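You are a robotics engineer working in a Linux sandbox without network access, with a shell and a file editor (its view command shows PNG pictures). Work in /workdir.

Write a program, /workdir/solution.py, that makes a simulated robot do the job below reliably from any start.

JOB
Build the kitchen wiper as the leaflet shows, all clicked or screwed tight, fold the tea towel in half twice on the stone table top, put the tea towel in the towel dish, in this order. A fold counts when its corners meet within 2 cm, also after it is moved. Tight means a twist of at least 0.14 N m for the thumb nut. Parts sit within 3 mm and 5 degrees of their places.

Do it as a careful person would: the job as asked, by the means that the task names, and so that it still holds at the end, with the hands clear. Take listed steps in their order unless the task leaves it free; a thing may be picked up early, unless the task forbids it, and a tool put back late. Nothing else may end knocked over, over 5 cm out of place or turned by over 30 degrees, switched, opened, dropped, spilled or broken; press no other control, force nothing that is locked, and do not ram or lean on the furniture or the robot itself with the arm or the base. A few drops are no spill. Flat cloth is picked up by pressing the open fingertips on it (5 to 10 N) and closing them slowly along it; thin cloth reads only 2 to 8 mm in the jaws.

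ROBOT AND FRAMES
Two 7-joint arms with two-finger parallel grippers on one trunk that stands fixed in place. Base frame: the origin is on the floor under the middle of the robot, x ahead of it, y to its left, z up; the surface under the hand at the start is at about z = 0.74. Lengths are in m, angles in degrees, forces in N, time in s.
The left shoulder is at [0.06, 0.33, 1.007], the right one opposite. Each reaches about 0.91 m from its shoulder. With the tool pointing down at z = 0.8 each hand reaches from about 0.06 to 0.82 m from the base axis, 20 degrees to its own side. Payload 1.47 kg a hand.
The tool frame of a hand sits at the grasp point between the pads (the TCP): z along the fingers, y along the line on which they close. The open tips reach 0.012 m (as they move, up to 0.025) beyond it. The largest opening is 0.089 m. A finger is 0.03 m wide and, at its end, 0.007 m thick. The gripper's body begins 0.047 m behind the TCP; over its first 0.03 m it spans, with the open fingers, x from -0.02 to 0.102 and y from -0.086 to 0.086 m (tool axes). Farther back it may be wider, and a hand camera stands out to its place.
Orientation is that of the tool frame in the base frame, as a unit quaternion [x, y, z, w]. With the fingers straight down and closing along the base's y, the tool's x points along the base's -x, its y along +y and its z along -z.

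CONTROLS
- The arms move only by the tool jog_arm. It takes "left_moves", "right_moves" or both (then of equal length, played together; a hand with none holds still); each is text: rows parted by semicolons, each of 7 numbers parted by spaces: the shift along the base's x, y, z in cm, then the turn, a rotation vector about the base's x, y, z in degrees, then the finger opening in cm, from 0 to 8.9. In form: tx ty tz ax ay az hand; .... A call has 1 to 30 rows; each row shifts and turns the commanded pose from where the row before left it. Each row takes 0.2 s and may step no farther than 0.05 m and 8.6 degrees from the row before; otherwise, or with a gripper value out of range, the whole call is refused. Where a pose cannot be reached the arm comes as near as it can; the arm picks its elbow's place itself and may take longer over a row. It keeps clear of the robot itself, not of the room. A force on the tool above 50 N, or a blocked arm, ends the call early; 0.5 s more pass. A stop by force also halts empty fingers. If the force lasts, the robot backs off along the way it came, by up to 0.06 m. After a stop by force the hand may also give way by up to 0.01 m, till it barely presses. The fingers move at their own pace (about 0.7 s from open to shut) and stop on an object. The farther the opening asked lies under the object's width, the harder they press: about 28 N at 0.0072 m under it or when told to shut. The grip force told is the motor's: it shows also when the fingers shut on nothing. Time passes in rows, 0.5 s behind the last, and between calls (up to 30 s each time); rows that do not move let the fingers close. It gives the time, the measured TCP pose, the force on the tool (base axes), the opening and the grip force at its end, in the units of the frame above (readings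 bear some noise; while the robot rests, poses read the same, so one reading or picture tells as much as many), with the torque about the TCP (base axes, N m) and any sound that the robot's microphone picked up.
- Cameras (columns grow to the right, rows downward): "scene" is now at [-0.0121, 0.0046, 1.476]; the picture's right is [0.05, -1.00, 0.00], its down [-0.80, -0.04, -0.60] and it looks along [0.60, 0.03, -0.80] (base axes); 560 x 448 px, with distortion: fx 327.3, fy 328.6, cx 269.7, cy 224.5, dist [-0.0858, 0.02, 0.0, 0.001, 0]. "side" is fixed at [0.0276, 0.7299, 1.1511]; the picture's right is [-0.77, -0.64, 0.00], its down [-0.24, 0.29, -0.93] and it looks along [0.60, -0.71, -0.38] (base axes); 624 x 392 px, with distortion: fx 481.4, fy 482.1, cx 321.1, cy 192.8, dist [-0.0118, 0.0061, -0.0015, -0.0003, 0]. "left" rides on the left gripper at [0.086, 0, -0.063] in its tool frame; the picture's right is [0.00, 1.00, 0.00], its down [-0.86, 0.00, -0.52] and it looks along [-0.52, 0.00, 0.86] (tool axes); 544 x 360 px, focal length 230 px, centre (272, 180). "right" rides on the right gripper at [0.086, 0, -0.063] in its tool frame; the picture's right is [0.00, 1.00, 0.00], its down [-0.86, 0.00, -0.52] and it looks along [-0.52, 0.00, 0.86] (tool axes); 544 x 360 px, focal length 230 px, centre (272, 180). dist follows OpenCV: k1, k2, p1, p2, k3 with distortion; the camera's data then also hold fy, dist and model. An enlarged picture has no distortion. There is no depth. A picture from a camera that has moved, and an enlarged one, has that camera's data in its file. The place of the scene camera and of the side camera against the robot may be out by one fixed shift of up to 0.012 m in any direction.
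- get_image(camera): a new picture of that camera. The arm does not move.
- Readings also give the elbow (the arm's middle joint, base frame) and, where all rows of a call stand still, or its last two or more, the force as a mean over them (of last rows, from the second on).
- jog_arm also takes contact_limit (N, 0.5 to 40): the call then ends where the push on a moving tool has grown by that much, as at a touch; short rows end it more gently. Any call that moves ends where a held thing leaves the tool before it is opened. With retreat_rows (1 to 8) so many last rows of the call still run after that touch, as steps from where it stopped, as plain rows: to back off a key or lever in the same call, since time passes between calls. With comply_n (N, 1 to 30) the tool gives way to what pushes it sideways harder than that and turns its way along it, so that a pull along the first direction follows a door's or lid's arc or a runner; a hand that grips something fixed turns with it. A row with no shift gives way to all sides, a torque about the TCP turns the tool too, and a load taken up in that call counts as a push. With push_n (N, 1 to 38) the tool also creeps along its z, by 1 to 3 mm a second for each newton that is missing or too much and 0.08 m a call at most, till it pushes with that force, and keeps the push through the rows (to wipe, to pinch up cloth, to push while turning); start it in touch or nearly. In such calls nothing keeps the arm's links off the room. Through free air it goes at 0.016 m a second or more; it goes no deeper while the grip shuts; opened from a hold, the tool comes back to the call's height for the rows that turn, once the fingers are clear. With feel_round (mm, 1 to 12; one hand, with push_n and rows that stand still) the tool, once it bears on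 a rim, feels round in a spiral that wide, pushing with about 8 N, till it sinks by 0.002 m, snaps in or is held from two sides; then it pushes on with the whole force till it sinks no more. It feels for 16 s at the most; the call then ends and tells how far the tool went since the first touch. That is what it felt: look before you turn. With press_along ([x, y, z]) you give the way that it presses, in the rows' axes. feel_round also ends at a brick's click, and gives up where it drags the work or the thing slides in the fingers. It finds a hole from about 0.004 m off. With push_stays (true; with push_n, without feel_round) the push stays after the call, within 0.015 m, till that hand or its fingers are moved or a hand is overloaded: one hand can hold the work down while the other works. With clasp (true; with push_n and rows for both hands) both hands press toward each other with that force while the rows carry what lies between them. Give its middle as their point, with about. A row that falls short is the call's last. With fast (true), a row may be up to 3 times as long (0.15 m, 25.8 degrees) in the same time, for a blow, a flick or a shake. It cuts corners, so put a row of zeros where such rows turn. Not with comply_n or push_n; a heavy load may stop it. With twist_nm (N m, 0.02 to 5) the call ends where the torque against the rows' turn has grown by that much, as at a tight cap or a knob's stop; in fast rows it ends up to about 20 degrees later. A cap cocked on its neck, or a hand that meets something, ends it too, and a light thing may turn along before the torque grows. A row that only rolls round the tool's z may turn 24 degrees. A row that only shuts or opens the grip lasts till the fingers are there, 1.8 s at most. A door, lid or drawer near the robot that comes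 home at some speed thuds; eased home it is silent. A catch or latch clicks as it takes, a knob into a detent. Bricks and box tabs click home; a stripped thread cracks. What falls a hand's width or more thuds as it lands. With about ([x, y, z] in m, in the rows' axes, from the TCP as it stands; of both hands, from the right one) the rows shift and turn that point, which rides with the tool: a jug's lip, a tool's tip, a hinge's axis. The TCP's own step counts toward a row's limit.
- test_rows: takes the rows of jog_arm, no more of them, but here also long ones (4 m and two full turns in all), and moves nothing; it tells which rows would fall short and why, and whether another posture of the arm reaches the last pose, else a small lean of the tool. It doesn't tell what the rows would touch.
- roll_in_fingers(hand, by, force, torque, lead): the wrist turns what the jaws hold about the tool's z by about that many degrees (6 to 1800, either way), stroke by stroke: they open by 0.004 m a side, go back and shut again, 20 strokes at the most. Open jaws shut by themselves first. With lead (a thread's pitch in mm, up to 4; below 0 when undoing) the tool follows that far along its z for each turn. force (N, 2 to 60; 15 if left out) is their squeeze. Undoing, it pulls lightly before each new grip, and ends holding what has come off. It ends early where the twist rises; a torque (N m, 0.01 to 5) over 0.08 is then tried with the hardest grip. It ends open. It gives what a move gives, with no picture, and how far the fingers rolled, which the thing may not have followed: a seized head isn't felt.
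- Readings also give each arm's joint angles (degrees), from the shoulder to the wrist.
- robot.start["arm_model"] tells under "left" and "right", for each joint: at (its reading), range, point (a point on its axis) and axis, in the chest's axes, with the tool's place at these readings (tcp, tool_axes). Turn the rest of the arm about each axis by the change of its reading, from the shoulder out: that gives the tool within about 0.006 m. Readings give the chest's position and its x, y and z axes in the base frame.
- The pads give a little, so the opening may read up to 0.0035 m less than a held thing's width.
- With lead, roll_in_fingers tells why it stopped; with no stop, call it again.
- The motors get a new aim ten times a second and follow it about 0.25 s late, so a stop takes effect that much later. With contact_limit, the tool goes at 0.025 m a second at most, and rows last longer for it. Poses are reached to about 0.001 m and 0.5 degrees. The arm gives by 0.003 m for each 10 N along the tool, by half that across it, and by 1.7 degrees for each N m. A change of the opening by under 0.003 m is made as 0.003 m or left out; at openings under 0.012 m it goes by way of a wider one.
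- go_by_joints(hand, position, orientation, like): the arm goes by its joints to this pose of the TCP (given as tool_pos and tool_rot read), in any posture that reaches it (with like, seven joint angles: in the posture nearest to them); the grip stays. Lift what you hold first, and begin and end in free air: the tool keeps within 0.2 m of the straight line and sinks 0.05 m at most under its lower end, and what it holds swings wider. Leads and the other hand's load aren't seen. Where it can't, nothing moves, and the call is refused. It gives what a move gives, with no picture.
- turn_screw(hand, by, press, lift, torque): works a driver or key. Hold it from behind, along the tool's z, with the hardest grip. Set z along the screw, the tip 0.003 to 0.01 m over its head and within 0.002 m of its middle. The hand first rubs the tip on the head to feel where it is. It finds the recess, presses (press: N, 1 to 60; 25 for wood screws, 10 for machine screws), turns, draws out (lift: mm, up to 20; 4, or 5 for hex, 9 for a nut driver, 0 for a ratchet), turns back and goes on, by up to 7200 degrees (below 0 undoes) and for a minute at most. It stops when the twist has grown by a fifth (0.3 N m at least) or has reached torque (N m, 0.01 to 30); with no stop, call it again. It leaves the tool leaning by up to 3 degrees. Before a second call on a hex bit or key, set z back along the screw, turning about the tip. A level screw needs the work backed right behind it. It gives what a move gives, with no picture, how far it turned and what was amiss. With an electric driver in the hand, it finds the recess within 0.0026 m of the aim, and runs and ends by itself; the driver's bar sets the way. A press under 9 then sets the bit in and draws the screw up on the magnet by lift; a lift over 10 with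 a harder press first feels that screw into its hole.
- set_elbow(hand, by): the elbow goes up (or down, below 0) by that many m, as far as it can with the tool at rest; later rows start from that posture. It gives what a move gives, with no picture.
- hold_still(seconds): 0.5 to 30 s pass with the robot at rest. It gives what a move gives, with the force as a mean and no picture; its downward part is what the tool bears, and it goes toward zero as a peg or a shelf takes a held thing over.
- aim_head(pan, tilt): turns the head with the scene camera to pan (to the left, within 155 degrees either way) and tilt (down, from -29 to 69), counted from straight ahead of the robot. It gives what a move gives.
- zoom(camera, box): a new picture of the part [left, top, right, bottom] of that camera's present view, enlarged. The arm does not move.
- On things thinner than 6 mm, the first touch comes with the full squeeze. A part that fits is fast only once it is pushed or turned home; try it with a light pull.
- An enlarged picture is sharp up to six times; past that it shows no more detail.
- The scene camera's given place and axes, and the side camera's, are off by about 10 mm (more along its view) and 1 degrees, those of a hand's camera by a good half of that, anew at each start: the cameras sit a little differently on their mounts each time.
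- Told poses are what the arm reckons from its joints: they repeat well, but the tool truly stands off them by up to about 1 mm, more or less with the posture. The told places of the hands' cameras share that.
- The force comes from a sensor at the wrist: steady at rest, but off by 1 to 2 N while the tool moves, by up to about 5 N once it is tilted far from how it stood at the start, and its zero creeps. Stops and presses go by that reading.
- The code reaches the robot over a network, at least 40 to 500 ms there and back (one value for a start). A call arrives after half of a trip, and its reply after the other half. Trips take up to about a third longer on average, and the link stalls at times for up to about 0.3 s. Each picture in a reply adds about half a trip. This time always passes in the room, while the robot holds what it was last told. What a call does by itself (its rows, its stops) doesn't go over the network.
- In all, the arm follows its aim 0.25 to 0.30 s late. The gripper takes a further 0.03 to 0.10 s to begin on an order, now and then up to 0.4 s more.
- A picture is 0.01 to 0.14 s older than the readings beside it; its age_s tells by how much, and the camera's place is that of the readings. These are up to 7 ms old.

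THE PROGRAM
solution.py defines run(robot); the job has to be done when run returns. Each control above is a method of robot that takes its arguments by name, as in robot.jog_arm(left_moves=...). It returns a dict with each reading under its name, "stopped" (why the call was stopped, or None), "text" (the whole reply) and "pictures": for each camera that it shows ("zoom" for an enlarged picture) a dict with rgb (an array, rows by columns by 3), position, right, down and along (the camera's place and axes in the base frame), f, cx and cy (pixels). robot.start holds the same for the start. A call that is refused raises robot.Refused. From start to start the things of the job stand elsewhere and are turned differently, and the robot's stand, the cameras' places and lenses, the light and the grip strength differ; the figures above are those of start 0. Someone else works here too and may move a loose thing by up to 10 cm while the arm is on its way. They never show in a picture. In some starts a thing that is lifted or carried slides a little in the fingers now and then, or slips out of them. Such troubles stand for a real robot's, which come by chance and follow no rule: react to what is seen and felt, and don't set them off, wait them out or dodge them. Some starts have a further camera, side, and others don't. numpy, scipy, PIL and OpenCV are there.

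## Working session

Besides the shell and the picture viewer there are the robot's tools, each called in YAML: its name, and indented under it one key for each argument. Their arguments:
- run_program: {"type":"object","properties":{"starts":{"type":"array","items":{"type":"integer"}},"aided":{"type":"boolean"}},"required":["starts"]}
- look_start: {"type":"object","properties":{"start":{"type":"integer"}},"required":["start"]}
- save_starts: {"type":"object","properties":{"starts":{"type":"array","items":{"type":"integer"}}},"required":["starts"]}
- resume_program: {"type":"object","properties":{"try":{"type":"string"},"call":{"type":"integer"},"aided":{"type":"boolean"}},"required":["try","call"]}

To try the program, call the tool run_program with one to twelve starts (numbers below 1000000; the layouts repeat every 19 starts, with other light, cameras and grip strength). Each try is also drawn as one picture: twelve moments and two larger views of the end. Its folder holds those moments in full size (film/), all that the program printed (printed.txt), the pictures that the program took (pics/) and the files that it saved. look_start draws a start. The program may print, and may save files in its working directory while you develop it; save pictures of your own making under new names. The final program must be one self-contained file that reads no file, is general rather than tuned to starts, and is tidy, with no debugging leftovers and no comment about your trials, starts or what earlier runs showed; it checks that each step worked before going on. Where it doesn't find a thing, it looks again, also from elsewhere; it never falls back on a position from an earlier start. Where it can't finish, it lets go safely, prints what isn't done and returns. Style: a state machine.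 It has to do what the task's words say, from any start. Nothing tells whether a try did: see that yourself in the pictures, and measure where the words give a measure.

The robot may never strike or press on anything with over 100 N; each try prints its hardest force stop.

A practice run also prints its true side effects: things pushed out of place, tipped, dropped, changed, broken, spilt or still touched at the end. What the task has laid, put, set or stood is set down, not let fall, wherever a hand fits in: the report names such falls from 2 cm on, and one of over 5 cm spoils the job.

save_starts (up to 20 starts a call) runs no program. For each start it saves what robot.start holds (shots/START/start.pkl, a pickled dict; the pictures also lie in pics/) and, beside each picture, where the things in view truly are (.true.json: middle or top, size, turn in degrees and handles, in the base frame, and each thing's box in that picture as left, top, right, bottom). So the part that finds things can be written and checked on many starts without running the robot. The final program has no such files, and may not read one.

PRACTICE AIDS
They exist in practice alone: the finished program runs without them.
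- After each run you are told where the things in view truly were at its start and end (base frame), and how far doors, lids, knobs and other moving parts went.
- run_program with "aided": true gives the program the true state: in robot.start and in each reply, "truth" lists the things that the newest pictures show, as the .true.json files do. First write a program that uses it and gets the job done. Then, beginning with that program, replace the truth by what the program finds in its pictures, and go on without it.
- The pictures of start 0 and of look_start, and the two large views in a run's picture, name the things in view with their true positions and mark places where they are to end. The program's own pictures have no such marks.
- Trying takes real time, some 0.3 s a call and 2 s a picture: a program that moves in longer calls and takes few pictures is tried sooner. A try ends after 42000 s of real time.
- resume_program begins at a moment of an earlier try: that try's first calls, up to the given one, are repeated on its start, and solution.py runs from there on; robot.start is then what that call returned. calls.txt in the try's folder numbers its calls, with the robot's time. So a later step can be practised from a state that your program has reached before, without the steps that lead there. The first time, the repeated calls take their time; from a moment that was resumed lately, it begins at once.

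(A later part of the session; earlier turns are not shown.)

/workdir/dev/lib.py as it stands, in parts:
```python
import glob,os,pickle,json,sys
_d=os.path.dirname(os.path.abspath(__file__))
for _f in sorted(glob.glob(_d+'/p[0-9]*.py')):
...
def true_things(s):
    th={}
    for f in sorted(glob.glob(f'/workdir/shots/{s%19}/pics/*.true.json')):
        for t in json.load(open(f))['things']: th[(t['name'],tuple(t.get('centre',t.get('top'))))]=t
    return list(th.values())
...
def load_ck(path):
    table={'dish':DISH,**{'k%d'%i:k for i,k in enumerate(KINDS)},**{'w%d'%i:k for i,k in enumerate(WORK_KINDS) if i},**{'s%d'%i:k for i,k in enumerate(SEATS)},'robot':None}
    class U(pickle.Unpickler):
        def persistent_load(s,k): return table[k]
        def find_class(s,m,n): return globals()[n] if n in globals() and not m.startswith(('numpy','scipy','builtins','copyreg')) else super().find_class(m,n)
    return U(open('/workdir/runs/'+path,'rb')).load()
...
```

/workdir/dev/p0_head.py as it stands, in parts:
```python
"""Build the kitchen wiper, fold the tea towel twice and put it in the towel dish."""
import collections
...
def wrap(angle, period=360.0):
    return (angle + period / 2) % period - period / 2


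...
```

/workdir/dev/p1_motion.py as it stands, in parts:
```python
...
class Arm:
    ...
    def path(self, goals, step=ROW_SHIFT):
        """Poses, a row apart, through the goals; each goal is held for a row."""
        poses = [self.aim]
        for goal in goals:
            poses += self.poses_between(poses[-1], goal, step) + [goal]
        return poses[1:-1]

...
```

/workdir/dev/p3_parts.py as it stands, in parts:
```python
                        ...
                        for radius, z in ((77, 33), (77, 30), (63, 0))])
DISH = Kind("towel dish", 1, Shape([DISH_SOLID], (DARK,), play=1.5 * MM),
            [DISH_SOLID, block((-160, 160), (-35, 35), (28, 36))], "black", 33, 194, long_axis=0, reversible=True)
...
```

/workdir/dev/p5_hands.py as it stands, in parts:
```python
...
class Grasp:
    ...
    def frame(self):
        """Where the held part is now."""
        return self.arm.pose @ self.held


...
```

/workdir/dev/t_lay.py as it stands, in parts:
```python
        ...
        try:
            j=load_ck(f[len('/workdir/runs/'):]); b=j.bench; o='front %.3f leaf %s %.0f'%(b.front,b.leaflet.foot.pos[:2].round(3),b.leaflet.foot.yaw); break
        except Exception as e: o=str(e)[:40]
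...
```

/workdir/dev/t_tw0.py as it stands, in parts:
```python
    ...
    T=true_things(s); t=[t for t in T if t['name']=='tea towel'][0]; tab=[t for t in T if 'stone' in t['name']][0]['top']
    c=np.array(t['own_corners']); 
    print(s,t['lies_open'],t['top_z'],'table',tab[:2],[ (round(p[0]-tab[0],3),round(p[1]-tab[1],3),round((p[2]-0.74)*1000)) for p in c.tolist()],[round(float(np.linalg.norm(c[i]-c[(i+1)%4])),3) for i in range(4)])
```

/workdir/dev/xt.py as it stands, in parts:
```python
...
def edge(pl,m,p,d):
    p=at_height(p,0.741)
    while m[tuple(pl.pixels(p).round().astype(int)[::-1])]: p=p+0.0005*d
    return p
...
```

View /workdir/pics/m.png

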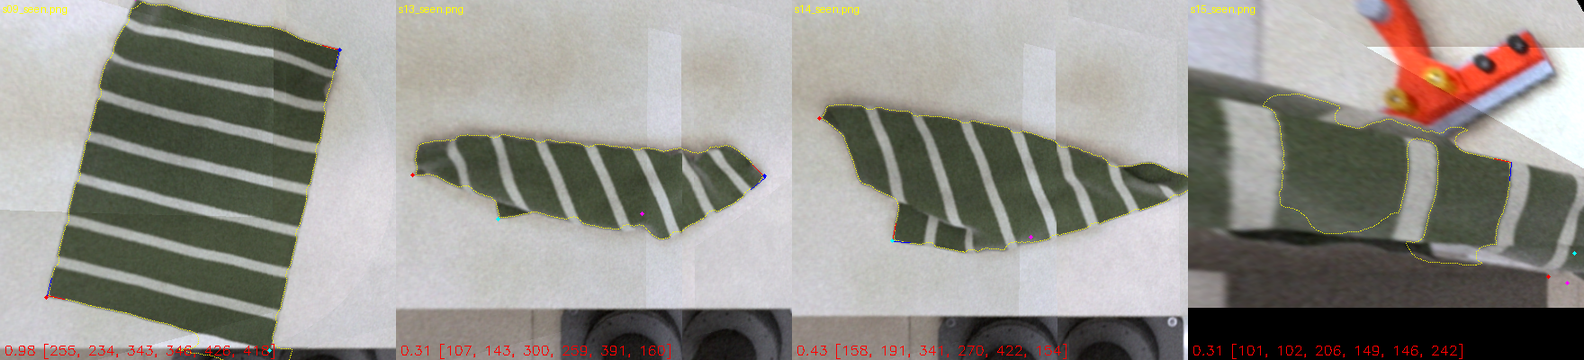

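```bash
cd /workdir/dev
sed -n '/^class Plan/,/^def fit_shape/p' p2_vision.py | head -110; grep -n "DISH" p3_parts.py | head; sed -n '/def set_aside/,/^$/p;/def fetching_grasp/,/^$/p;/def free_spot/,/^$/p;/def move_work/,/^$/p' p6_wiper.py; python3 - <<'E'
exec(open('/workdir/dev/lib.py').read().replace("os.path.dirname(os.path.abspath(__file__))","'/workdir/dev'"))
for s in range(19):
    T={t['name']:t for t in true_things(s)}
    t=T['tea towel']; d=T['towel dish']; l=[v for k,v in T.items() if 'leaf' in k]
    print(s,np.round(t.get('centre',t.get('top'))[:2],2),np.round(np.array(t['own_corners'])[2:,:2].ravel(),2),'dish',np.round(d.get('top',d.get('centre'))[:2],2),d.get('yaw'),'leaf',l and np.round(l[0].get('centre',l[0].get('top'))[:2],2))
E
```

```text
114:DISH_SOLID = np.vstack([ring(radius, z, x, y, 24) for x, y in itertools.product((-57, 57), (-20, 20))
116:DISH = Kind("towel dish", 1, Shape([DISH_SOLID], (DARK,), play=1.5 * MM),
117:            [DISH_SOLID, block((-160, 160), (-35, 35), (28, 36))], "black", 33, 194, long_axis=0, reversible=True)
    def fetching_grasp(self, part):
        """The best grasp by either hand; a leaning hand reaches farther."""
        for awkward in (False, True):
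            grasps = [grasp for arm in self.hands.body.arms for grasp in self.hands.grasps(part, arm, awkward)]
            if grasps:
                return min(grasps, key=lambda grasp: grasp.cost + 5 * (grasp.arm is not self.arm))
        raise Setback(f"no hand can get at the {part.kind.name}")

    def free_spot(self, grasp):
        """A place near the held part, off the building site, where the left hand can grip it well."""
        part = grasp.part
        rooms = [room_round(part.kind, 0.028 if part.kind.is_round else 0.012)]
        site = self.site.world([point for room in (WIPER_ROOMS if part.kind in (NUT, PAD, EYELET) else HEAD_ROOMS) for point in
                                itertools.product(*(np.arange(low, high + 1e-6, 0.012) for low, high in zip(room[0], room[-1])))])
        obstacles, options = np.vstack([self.bench.obstacles(part, sheet=False), site]), []
        start = grasp.frame.yaw
        for turn in range(-180, 180, 15):
            places = self.places()
            places = places[self.has_room(places, start + turn, rooms, obstacles)]
            for place in places[np.argsort(np.hypot(*(places - part.frame.pos)[:, :2].T))][::3]:
                spot = Part(part.kind, Frame.level(place, start + turn))
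                radial = not part.kind.is_round and abs(wrap(
                    spot.frame.yaw + part.kind.grip_yaw - self.arm.azimuth(spot.middle), 180)) < 40
                cost = distance(spot.middle, part.middle) / 0.1 + abs(turn) / 90 + self.reach_cost(spot.middle)
                if cost < 50 and not radial and can_take(grasp.arm, grasp.tool_for(spot.frame)):
                    options.append((cost, spot.frame))
        for _, frame in sorted(options, key=lambda option: option[0]):
            if hand_gaps(grasp.tool_for(frame), grasp.opening, self.bench.obstacles(part)).min() > 4 * MM:
                return frame
        raise Setback(f"there is no free spot for the {part.kind.name}")

    def move_work(self):
        """Put the work on its site, or halfway where the wrist cannot turn it that far."""
        self.hands.pick(self.bench.work, self.fetching_grasp)
        grasp = self.hands.load
        goals = [frame for frame in self.site_frames() if can_take(grasp.arm, grasp.tool_for(frame))]
        goal = min(goals, key=lambda frame: abs(grasp.arm.roll(grasp.tool_for(frame)) - grasp.arm.roll(grasp.tool)), default=None)
        self.hands.put_down(goal or self.free_spot(grasp))

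    def set_aside(self):
        """Put the finished wiper where it leaves the most room for the towel."""
        self.hands.pick(self.bench.work, self.fetching_grasp)
        grasp, options = self.hands.load, []
        obstacles = self.bench.obstacles(grasp.part, sheet=False)
        for yaw in range(0, 360, 15):
            places = self.places()
            for place in places[self.has_room(places, yaw, WIPER_ROOMS, obstacles)]:
                frame = Frame.level(place, yaw)
                tool = grasp.tool_for(frame)
                if can_take(grasp.arm, tool, 0.03) and self.reach_cost(tool.pos) < 1:
                    turn = abs(grasp.arm.roll(tool) - grasp.arm.roll(grasp.tool))
                    options.append((min(frame.world(np.vstack(WIPER_ROOMS))[:, 1].min(), ASIDE) - turn / 4000, frame))
        self.hands.put_down(max(options, key=lambda option: option[0], default=(0, grasp.part.frame))[1])

0 [ 0.56 -0.17] [ 0.63 -0.31  0.65 -0.11] dish [ 0.53 -0.5 ] -99.0 leaf []
1 [ 0.7  -0.18] [ 0.76 -0.34  0.82 -0.16] dish [ 0.68 -0.5 ] -88.0 leaf []
2 [ 0.6  -0.18] [ 0.66 -0.34  0.72 -0.16] dish [ 0.61 -0.49] -104.0 leaf []
3 [ 0.55 -0.12] [ 0.62 -0.24  0.65 -0.07] dish [ 0.53 -0.44] -98.0 leaf []
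4 [ 0.65 -0.12] [ 0.71 -0.27  0.7  -0.14] dish [ 0.7  -0.46] -106.0 leaf []
5 [ 0.61 -0.17] [ 0.63 -0.35  0.73 -0.16] dish [ 0.6  -0.48] -89.0 leaf []
6 [ 0.5  -0.14] [ 0.56 -0.29  0.62 -0.11] dish [ 0.48 -0.44] -84.0 leaf []
7 [ 0.6  -0.28] [ 0.66 -0.44  0.72 -0.26] dish [ 0.61 -0.6 ] -81.0 leaf []
8 [ 0.6  -0.08] [ 0.66 -0.24  0.72 -0.06] dish [ 0.63 -0.38] -99.0 leaf []
9 [ 0.64 -0.28] [ 0.71 -0.44  0.77 -0.26] dish [ 0.63 -0.6 ] -74.0 leaf []
10 [ 0.61 -0.18] [ 0.67 -0.31  0.72 -0.16] dish [ 0.66 -0.5 ] -104.0 leaf []
11 [ 0.51 -0.13] [ 0.57 -0.27  0.63 -0.09] dish [ 0.48 -0.46] -110.0 leaf []
12 [ 0.58 -0.15] [ 0.64 -0.3   0.68 -0.1 ] dish [ 0.56 -0.49] -86.0 leaf []
13 [ 0.63 -0.16] [ 0.7  -0.3   0.69 -0.16] dish [ 0.59 -0.46] -92.0 leaf []
14 [ 0.64 -0.08] [ 0.71 -0.24  0.77 -0.06] dish [ 0.62 -0.41] -95.0 leaf []
15 [ 0.56 -0.11] [ 0.61 -0.26  0.67 -0.07] dish [ 0.52 -0.45] -107.0 leaf []
16 [ 0.55 -0.14] [ 0.61 -0.29  0.67 -0.11] dish [ 0.5  -0.45] -111.0 leaf []
17 [ 0.62 -0.18] [ 0.71 -0.28  0.75 -0.14] dish [ 0.66 -0.49] -77.0 leaf []
18 [ 0.56 -0.12] [ 0.63 -0.24  0.64 -0.16] dish [ 0.57 -0.43] -93.0 leaf []
```

```bash
cd /workdir/dev; grep -n "class Plan" p*.py; sed -n '/^class Plan/,/^def [a-z]/p' p3_parts.py | head -90; sed -n 112,118p p3_parts.py; grep -n "ASIDE" p6_wiper.py; sed -n '/^def intrudes/,/^$/p;/^def thinned/,/^$/p;/^def blobs/,/^$/p;/^def block/,/^$/p;/^def inside_convex/,/^$/p' p2_vision.py p3_parts.py p6_wiper.py; cat > /tmp/t.py <<'E'
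exec(open('/workdir/dev/lib.py').read().replace("os.path.dirname(os.path.abspath(__file__))","'/workdir/dev'"))
for s,c in {0:532,1:543,2:479,3:485,4:504,7:561,8:490,13:483,14:495,15:487,17:513,18:480}.items():
    b=load_ck(f'063_start{s}/ck{c:04d}.pkl').bench
    w=b.work.tops; d=b.dish.tops
    print(s,'front %.3f'%b.front,'leaf',b.leaflet.foot.pos[:2].round(2),round(b.leaflet.foot.yaw),'%.2f'%b.leaflet.slope,'wiper ymin %.2f x %.2f-%.2f'%(w[:,1].min(),w[:,0].min(),w[:,0].max()),'dish ymax %.2f x %.2f-%.2f'%(d[:,1].max(),d[:,0].min(),d[:,0].max()),round(wrap(b.dish.frame.yaw,180)),'left %.2f'%b.left_end)
E
python3 /tmp/t.py
```

```text
p3_parts.py:222:class Plan:
class Plan:
    """A view redrawn as seen from straight above; rows run along x and columns along y."""

    def __init__(self, view, low, high, z, step=MM, blinds=()):
        self.low, self.z, self.step = np.array(low[:2], float), z, step
        rows, columns = (np.arange(a, b, step) for a, b in zip(low[:2], high[:2]))
        points = np.stack(np.broadcast_arrays(rows[:, None], columns, z), axis=-1)
        u, v = np.moveaxis(view.project(points).astype(np.float32), -1, 0)
        free = np.full(view.rgb.shape[:2], 255, np.uint8)
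        for blind in [*view.blinds, *blinds]:
            cv2.fillConvexPoly(free, np.clip(view.hull(blind), -2e4, 2e4).astype(np.int32), 0)
        rays = points - view.camera.pos
        self.slant = np.hypot(rays[..., 0], rays[..., 1]) / -rays[..., 2]
        self.seen = (self.slant < 2.2) & (cv2.remap(free, u, v, cv2.INTER_LINEAR) == 255)
        shrink = max(0.5, 0.4 * step / view.pixel_size(view.on_level(view.size / 2, z)))
        self.raw = cv2.remap(cv2.GaussianBlur(view.colour, (0, 0), shrink), u, v, cv2.INTER_LINEAR)
        self.colour = self.raw / self.bare_top()

    def take_in(self, other):
        """Take over what another plan of the same area shows from more nearly above."""
        better = other.seen & (~self.seen | (other.slant < self.slant))
        for layer in ("raw", "colour", "slant", "seen"):
            getattr(self, layer)[better] = getattr(other, layer)[better]
        return self

    def bare_top(self):
        """The colour that the table top has at each place, shadows included."""
        red, green, blue = np.moveaxis(self.raw, -1, 0)
        stone = self.seen & (green > 0.62) & (abs(red - green) < 0.08) & (abs(blue - green + 0.03) < 0.1)
        size = (int(0.07 / self.step) | 1,) * 2
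        weight = stone.astype(np.float32)
        total = cv2.blur(self.raw * weight[..., None], size)
        return (total + 0.02) / (cv2.blur(weight, size)[..., None] + 0.02)

    def point(self, column, row):
        return np.array([*(self.low + self.step * np.array([row, column])), self.z])

    def points(self, mask):
        return np.c_[self.low + self.step * np.argwhere(mask), np.full(int(mask.sum()), self.z)]

    def pixels(self, points):
        return ((np.asarray(points)[..., :2] - self.low) / self.step)[..., ::-1]

    def under(self, points):
        """The mask of what lies under the convex hull of the points."""
        hull = cv2.convexHull(self.pixels(points).round().astype(np.int32))
        return cv2.fillConvexPoly(np.zeros(self.seen.shape, np.uint8), hull, 1) > 0

    def sample(self, mask, points):
        """A mask's values at these points; it is empty beyond the plan."""
        columns, rows = np.moveaxis(self.pixels(points), -1, 0)
        return ndimage.map_coordinates(mask, [rows, columns], order=0)

    def mask(self, colour):
        red, green, blue = np.moveaxis(self.colour, -1, 0)
        if colour == "red":
            found = (red - green > 0.3) & (green - blue < 0.28) & (red > 1.45 * green)
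        elif colour == "yellow":
            found = (green - blue > 0.28) & (red > 0.97 * green)
        elif colour == "blue":
            found = blue - red > 0.09 + 0.05 * green
        elif colour == "green":
            found = (green - red > 0.055 * (green + 0.1)) & (green - blue > 0.11 * (green + 0.1)) & (green < 0.8)
        elif colour == "dull":
            found = (green < 0.68) & (red < green + 0.06)
        elif colour == "black":
            found = (self.colour.max(axis=2) < 0.58) & (red < green + 0.1) & (blue > 0.8 * green)
        else:
            found = self.white_rings()
        return found & self.seen

    def white_rings(self):
        """Discs round the places where a bright ring encloses a darker hole."""
        light = self.colour[..., 2] * 0.5 + self.colour[..., 1] * 0.5
        scale = MM / self.step
        hole, inner, outer = (np.pad(disc(r * scale), math.ceil(10 * scale) - math.ceil(r * scale))
                              .astype(np.float32) for r in (3, 6, 10))
        band = (outer - inner) / (outer - inner).sum()
        rim = cv2.filter2D(light, -1, band)
        unevenness = np.sqrt(np.maximum(cv2.filter2D(light ** 2, -1, band) - rim ** 2, 0))
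        depth = rim - cv2.filter2D(light, -1, hole / hole.sum())
        tint = cv2.filter2D(abs(self.colour[..., 0] - self.colour[..., 2]), -1, band)
        cores = (rim > 1.04) & (depth > 0.2 + unevenness) & (tint < 0.2)
        return cv2.dilate(cores.astype(np.uint8), disc(9 * scale)) > 0


def blobs(mask, smallest, largest=np.inf):
                    shape=Shape([ring(10.75, 17.6)], (BRIGHT,), [ring(4.4, 17)]),
                    shaded_shape=Shape(EYELET_SOLIDS, (BRIGHT, DARK, STEEL)))
DISH_SOLID = np.vstack([ring(radius, z, x, y, 24) for x, y in itertools.product((-57, 57), (-20, 20))
                        for radius, z in ((77, 33), (77, 30), (63, 0))])
DISH = Kind("towel dish", 1, Shape([DISH_SOLID], (DARK,), play=1.5 * MM),
            [DISH_SOLID, block((-160, 160), (-35, 35), (28, 36))], "black", 33, 194, long_axis=0, reversible=True)
KINDS = (HEAD, STRIP, BAR, HANDLE, BUTTON, NUT, PAD, EYELET)
9:ASIDE = 0.36
156:                    options.append((min(frame.world(np.vstack(WIPER_ROOMS))[:, 1].min(), ASIDE) - turn / 4000, frame))
def block(xs, ys, zs):
    """The corners of a box; lengths in mm."""
    return np.array(list(itertools.product(xs, ys, zs)), float) * MM

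def inside_convex(polygon, points, margin):
    """Which points lie in a counter-clockwise convex polygon that is grown by the margin."""
    edges = np.roll(polygon, -1, axis=0) - polygon
    normals = np.c_[edges[:, 1], -edges[:, 0]] / (np.hypot(*edges.T)[:, None] + 1e-9)
    return (points @ normals.T - (polygon * normals).sum(axis=1)).max(axis=1) < margin

def blobs(mask, smallest, largest=np.inf):
    """The connected patches of a mask whose area in pixels lies between the bounds."""
    count, labels, stats, _ = cv2.connectedComponentsWithStats(mask.astype(np.uint8))
    return [labels == index for index in range(1, count)
            if smallest <= stats[index, cv2.CC_STAT_AREA] <= largest]

def intrudes(points, places, yaw, rooms):
    """For each place, whether one of the points lies in the rooms of a thing put there."""
    axes = turn_z(yaw)[:2, :2]
    local = (points[:, :2] @ axes)[None] - (places[:, :2] @ axes)[:, None]
    return np.any([np.all((local > room[0, :2]) & (local < room[-1, :2]), axis=2).any(axis=1) for room in rooms], axis=0)

def thinned(points, step=0.008):
    return points[np.unique((points[:, :2] / step).round(), axis=0, return_index=True)[1]]

0 front 0.340 leaf [0.8  0.21] -3 0.60 wiper ymin 0.36 x 0.35-0.60 dish ymax -0.40 x 0.36-0.69 -8 left 0.60
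1 front 0.442 leaf [0.83 0.16] 8 0.59 wiper ymin 0.36 x 0.47-0.71 dish ymax -0.40 x 0.52-0.84 2 left 0.60
2 front 0.340 leaf [0.82 0.18] 1 0.59 wiper ymin 0.36 x 0.52-0.76 dish ymax -0.38 x 0.44-0.77 -15 left 0.60
3 front 0.292 leaf [0.76 0.26] -2 0.59 wiper ymin 0.37 x 0.43-0.69 dish ymax -0.34 x 0.36-0.69 -8 left 0.65
4 front 0.392 leaf [0.85 0.25] 3 0.58 wiper ymin 0.37 x 0.48-0.74 dish ymax -0.34 x 0.53-0.86 -16 left 0.65
7 front 0.338 leaf [0.79 0.08] -3 0.58 wiper ymin 0.25 x 0.35-0.59 dish ymax -0.49 x 0.44-0.77 9 left 0.50
8 front 0.342 leaf [0.79 0.36] 0 0.59 wiper ymin 0.37 x 0.46-0.71 dish ymax -0.27 x 0.47-0.79 -9 left 0.70
13 front 0.390 leaf [0.86 0.1 ] 0 0.58 wiper ymin 0.36 x 0.57-0.81 dish ymax -0.36 x 0.43-0.75 -2 left 0.60
14 front 0.392 leaf [0.88 0.26] 0 0.57 wiper ymin 0.42 x 0.43-0.69 dish ymax -0.31 x 0.45-0.78 -6 left 0.70
15 front 0.290 leaf [0.76 0.24] 2 0.58 wiper ymin 0.37 x 0.42-0.68 dish ymax -0.34 x 0.35-0.68 -18 left 0.65
17 front 0.390 leaf [0.87 0.26] -3 0.59 wiper ymin 0.36 x 0.57-0.81 dish ymax -0.38 x 0.49-0.82 12 left 0.60
18 front 0.294 leaf [0.76 0.21] 2 0.58 wiper ymin 0.37 x 0.42-0.68 dish ymax -0.33 x 0.41-0.73 -3 left 0.65
```

```bash
cd /workdir/runs; for s in 3 4; do grep -B6 "lost the towel" 063_start$s/log.txt | cut -c1-170; done; echo; grep -h -B2 -e "did not get where" 063_start{2,3,4}/log.txt | cut -c1-330; echo; cat 063_start*/log.txt | grep -o ' g 0.000[0-9] ' | sort | uniq -c
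```

```text
675 t1100.2 jog_ r 1  [ 0.431  -0.0862  0.7725] y-135.5 l1.3 F [-0.4  0.3  0.2] Tz 0.01 g 0.0012 27.5 
676 t1106.9 jog_ r 30  [0.5751 0.2245 1.1795] y-107.1 l37.8 F [-0.6  0.7  0.5] Tz -0.1 g 0.0012 27.5 
677 t1107.7 jog_ r 1  [0.5805 0.2368 1.1912] y-105.4 l41.9 F [-0.6  0.9  0.3] Tz -0.12 g 0.0012 27.7 
678 t1114.4 jog_ r 30  [0.5332 0.0412 0.9858] y-105.6 l0.2 F [-0.1  0.6 -0.1] Tz 0.01 g 0.0009 28.2 
679 t1121.1 jog_ r 30  [ 0.4741 -0.1723  0.7786] y-105.7 l0.2 F [0.  0.3 0.6] Tz 0.0 g 0.0009 27.5 
680 t1121.9 jog_ r 1  [ 0.4722 -0.178   0.7722] y-105.7 l0.2 F [0.  0.7 0.5] Tz 0.0 g 0.0009 27.3 
SETBACK the right hand lost the towel
--
870 t1416.6 jog_ l 2 {'push_n': 8} [0.4594 0.1068 0.7668] y112.7 l0.5 F [-1.1  1.4  9.8] Tz -0.04 g 0.0357 1.2 
  uneven -0.06 [ 0.8854 -0.7999  1.4164]
871 t1424.3 jog_ l 7 {'push_n': 8} [0.4593 0.1062 0.7677] y112.6 l0.6 F [0.1 1.4 9.2] Tz -0.04 g 0.0012 6.1 
872 t1425.2 jog_ l 1  [0.4572 0.1075 0.7691] y112.6 l0.7 F [0.7 0.9 0.7] Tz -0.03 g 0.0012 5.7 
873 t1426.0 jog_ l 1  [0.4594 0.1061 0.7737] y112.6 l0.4 F [0.4 0.5 0.2] Tz -0.03 g 0.0012 5.1 
874 t1432.4 jog_ l 30  [ 0.5927 -0.1945  1.1699] y112.9 l33.8 F [ 0.8  0.6 -0.1] Tz -0.12 g 0.0 0.1 stopped in row 30 (left hand): the held thing left the tool; the comma
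SETBACK the left hand lost the towel
858 t1540.6 jog_ r 7 {'contact_limit': 1.5} [ 0.3395 -0.1555  1.0964] y97.5 l0.2 F [ 0.2 -0.8  0.2] Tz 0.04 g 0.0023 28.0 
  span 0.2173 0.2097
859 t1547.4 jog_ l 30  [0.5147 0.0887 0.9098] y98.0 l0.2 F [ 0.2 -0.9 -0.2] Tz 0.03 g 0.0016 27.3 
859 t1547.4 jog_ r 30  [ 0.5438 -0.1267  0.9097] y97.7 l0.3 F [-0.1 -0.7  0.4] Tz 0.04 g 0.0023 28.4 
860 t1552.8 jog_ l 23  [0.6593 0.1085 0.7681] y98.0 l0.2 F [ 0.3 -1.3  0.1] Tz 0.02 g 0.0 22.2 
860 t1552.8 jog_ r 23  [ 0.6906 -0.1072  0.7715] y97.5 l0.5 F [ 0.5 -1.1  3.2] Tz 0.04 g 0.0023 27.8 
SETBACK the left hand lost the towel

1449 zoom right [120, 119, 424, 360]
1450 t2159.4 jog_ r 6  [0.515  0.044  1.0604] y90.5 l0.1 F [0.  0.5 0.4] Tz 0.02 g 0.0887 0.1 right hand out of reach, approached as far as the arm can: row 4 (row 4: joint 1 at its end (1 is at the shoulder); short by 0.017 m and 0.0 degrees)
SETBACK the right hand did not get where it was sent
--
990 t1595.8 jog_ l 3  [ 0.3465 -0.047   0.7697] y-173.8 l0.1 F [3.2 1.  0.4] Tz -0.05 g 0.0025 28.3 
990 t1595.8 jog_ r 3  [ 0.6588 -0.0157  0.7754] y-174.2 l0.9 F [-3.  -1.   8.1] Tz 0.02 g 0.0037 28.3 
SETBACK the towel did not get where it was carried
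--
994 t1604.6 jog_ l 16  [0.3591 0.4204 1.0495] y100.1 l0.3 F [ 0.4  0.7 -0.4] Tz -0.03 g 0.0143 0.1 
995 t1609.1 jog_ r 19  [ 0.5215 -0.5636  1.0539] y90.2 l0.5 F [-0.1  1.3  0.3] Tz 0.02 g 0.0887 0.0 
SETBACK the right hand did not get where it was sent
--
1224 zoom right [120, 119, 424, 360]
1225 t1957.9 jog_ r 6  [0.5143 0.0449 1.0594] y90.6 l0.3 F [-0.8  1.2 -0.7] Tz 0.0 g 0.0887 0.0 right hand out of reach, approached as far as the arm can: row 4 (row 4: joint 1 at its end (1 is at the shoulder); short by 0.017 m and 0.0 degrees)
SETBACK the right hand did not get where it was sent
--
658 t1193.3 jog_ l 3  [0.6354 0.1635 0.7707] y-91.5 l0.3 F [ 0.7 -2.   1.6] Tz -0.01 g 0.0023 27.2 
658 t1193.3 jog_ r 3  [ 0.63   -0.1607  0.775 ] y-91.6 l0.7 F [1.5 2.  7.1] Tz -0.02 g 0.002 27.4 
SETBACK the towel did not get where it was carried
--
662 t1205.2 jog_ l 27  [0.3605 0.4216 1.0501] y100.3 l0.2 F [-0.2 -0.1 -0.4] Tz 0.01 g 0.0144 0.1 
663 t1211.0 jog_ r 25  [ 0.6176 -0.5488  1.0545] y90.1 l14.2 F [ 0.2 -0.3  0.4] Tz 0.01 g 0.0889 0.1 
SETBACK the right hand did not get where it was sent

      4  g 0.0007 
      3  g 0.0008 
      4  g 0.0009 
```

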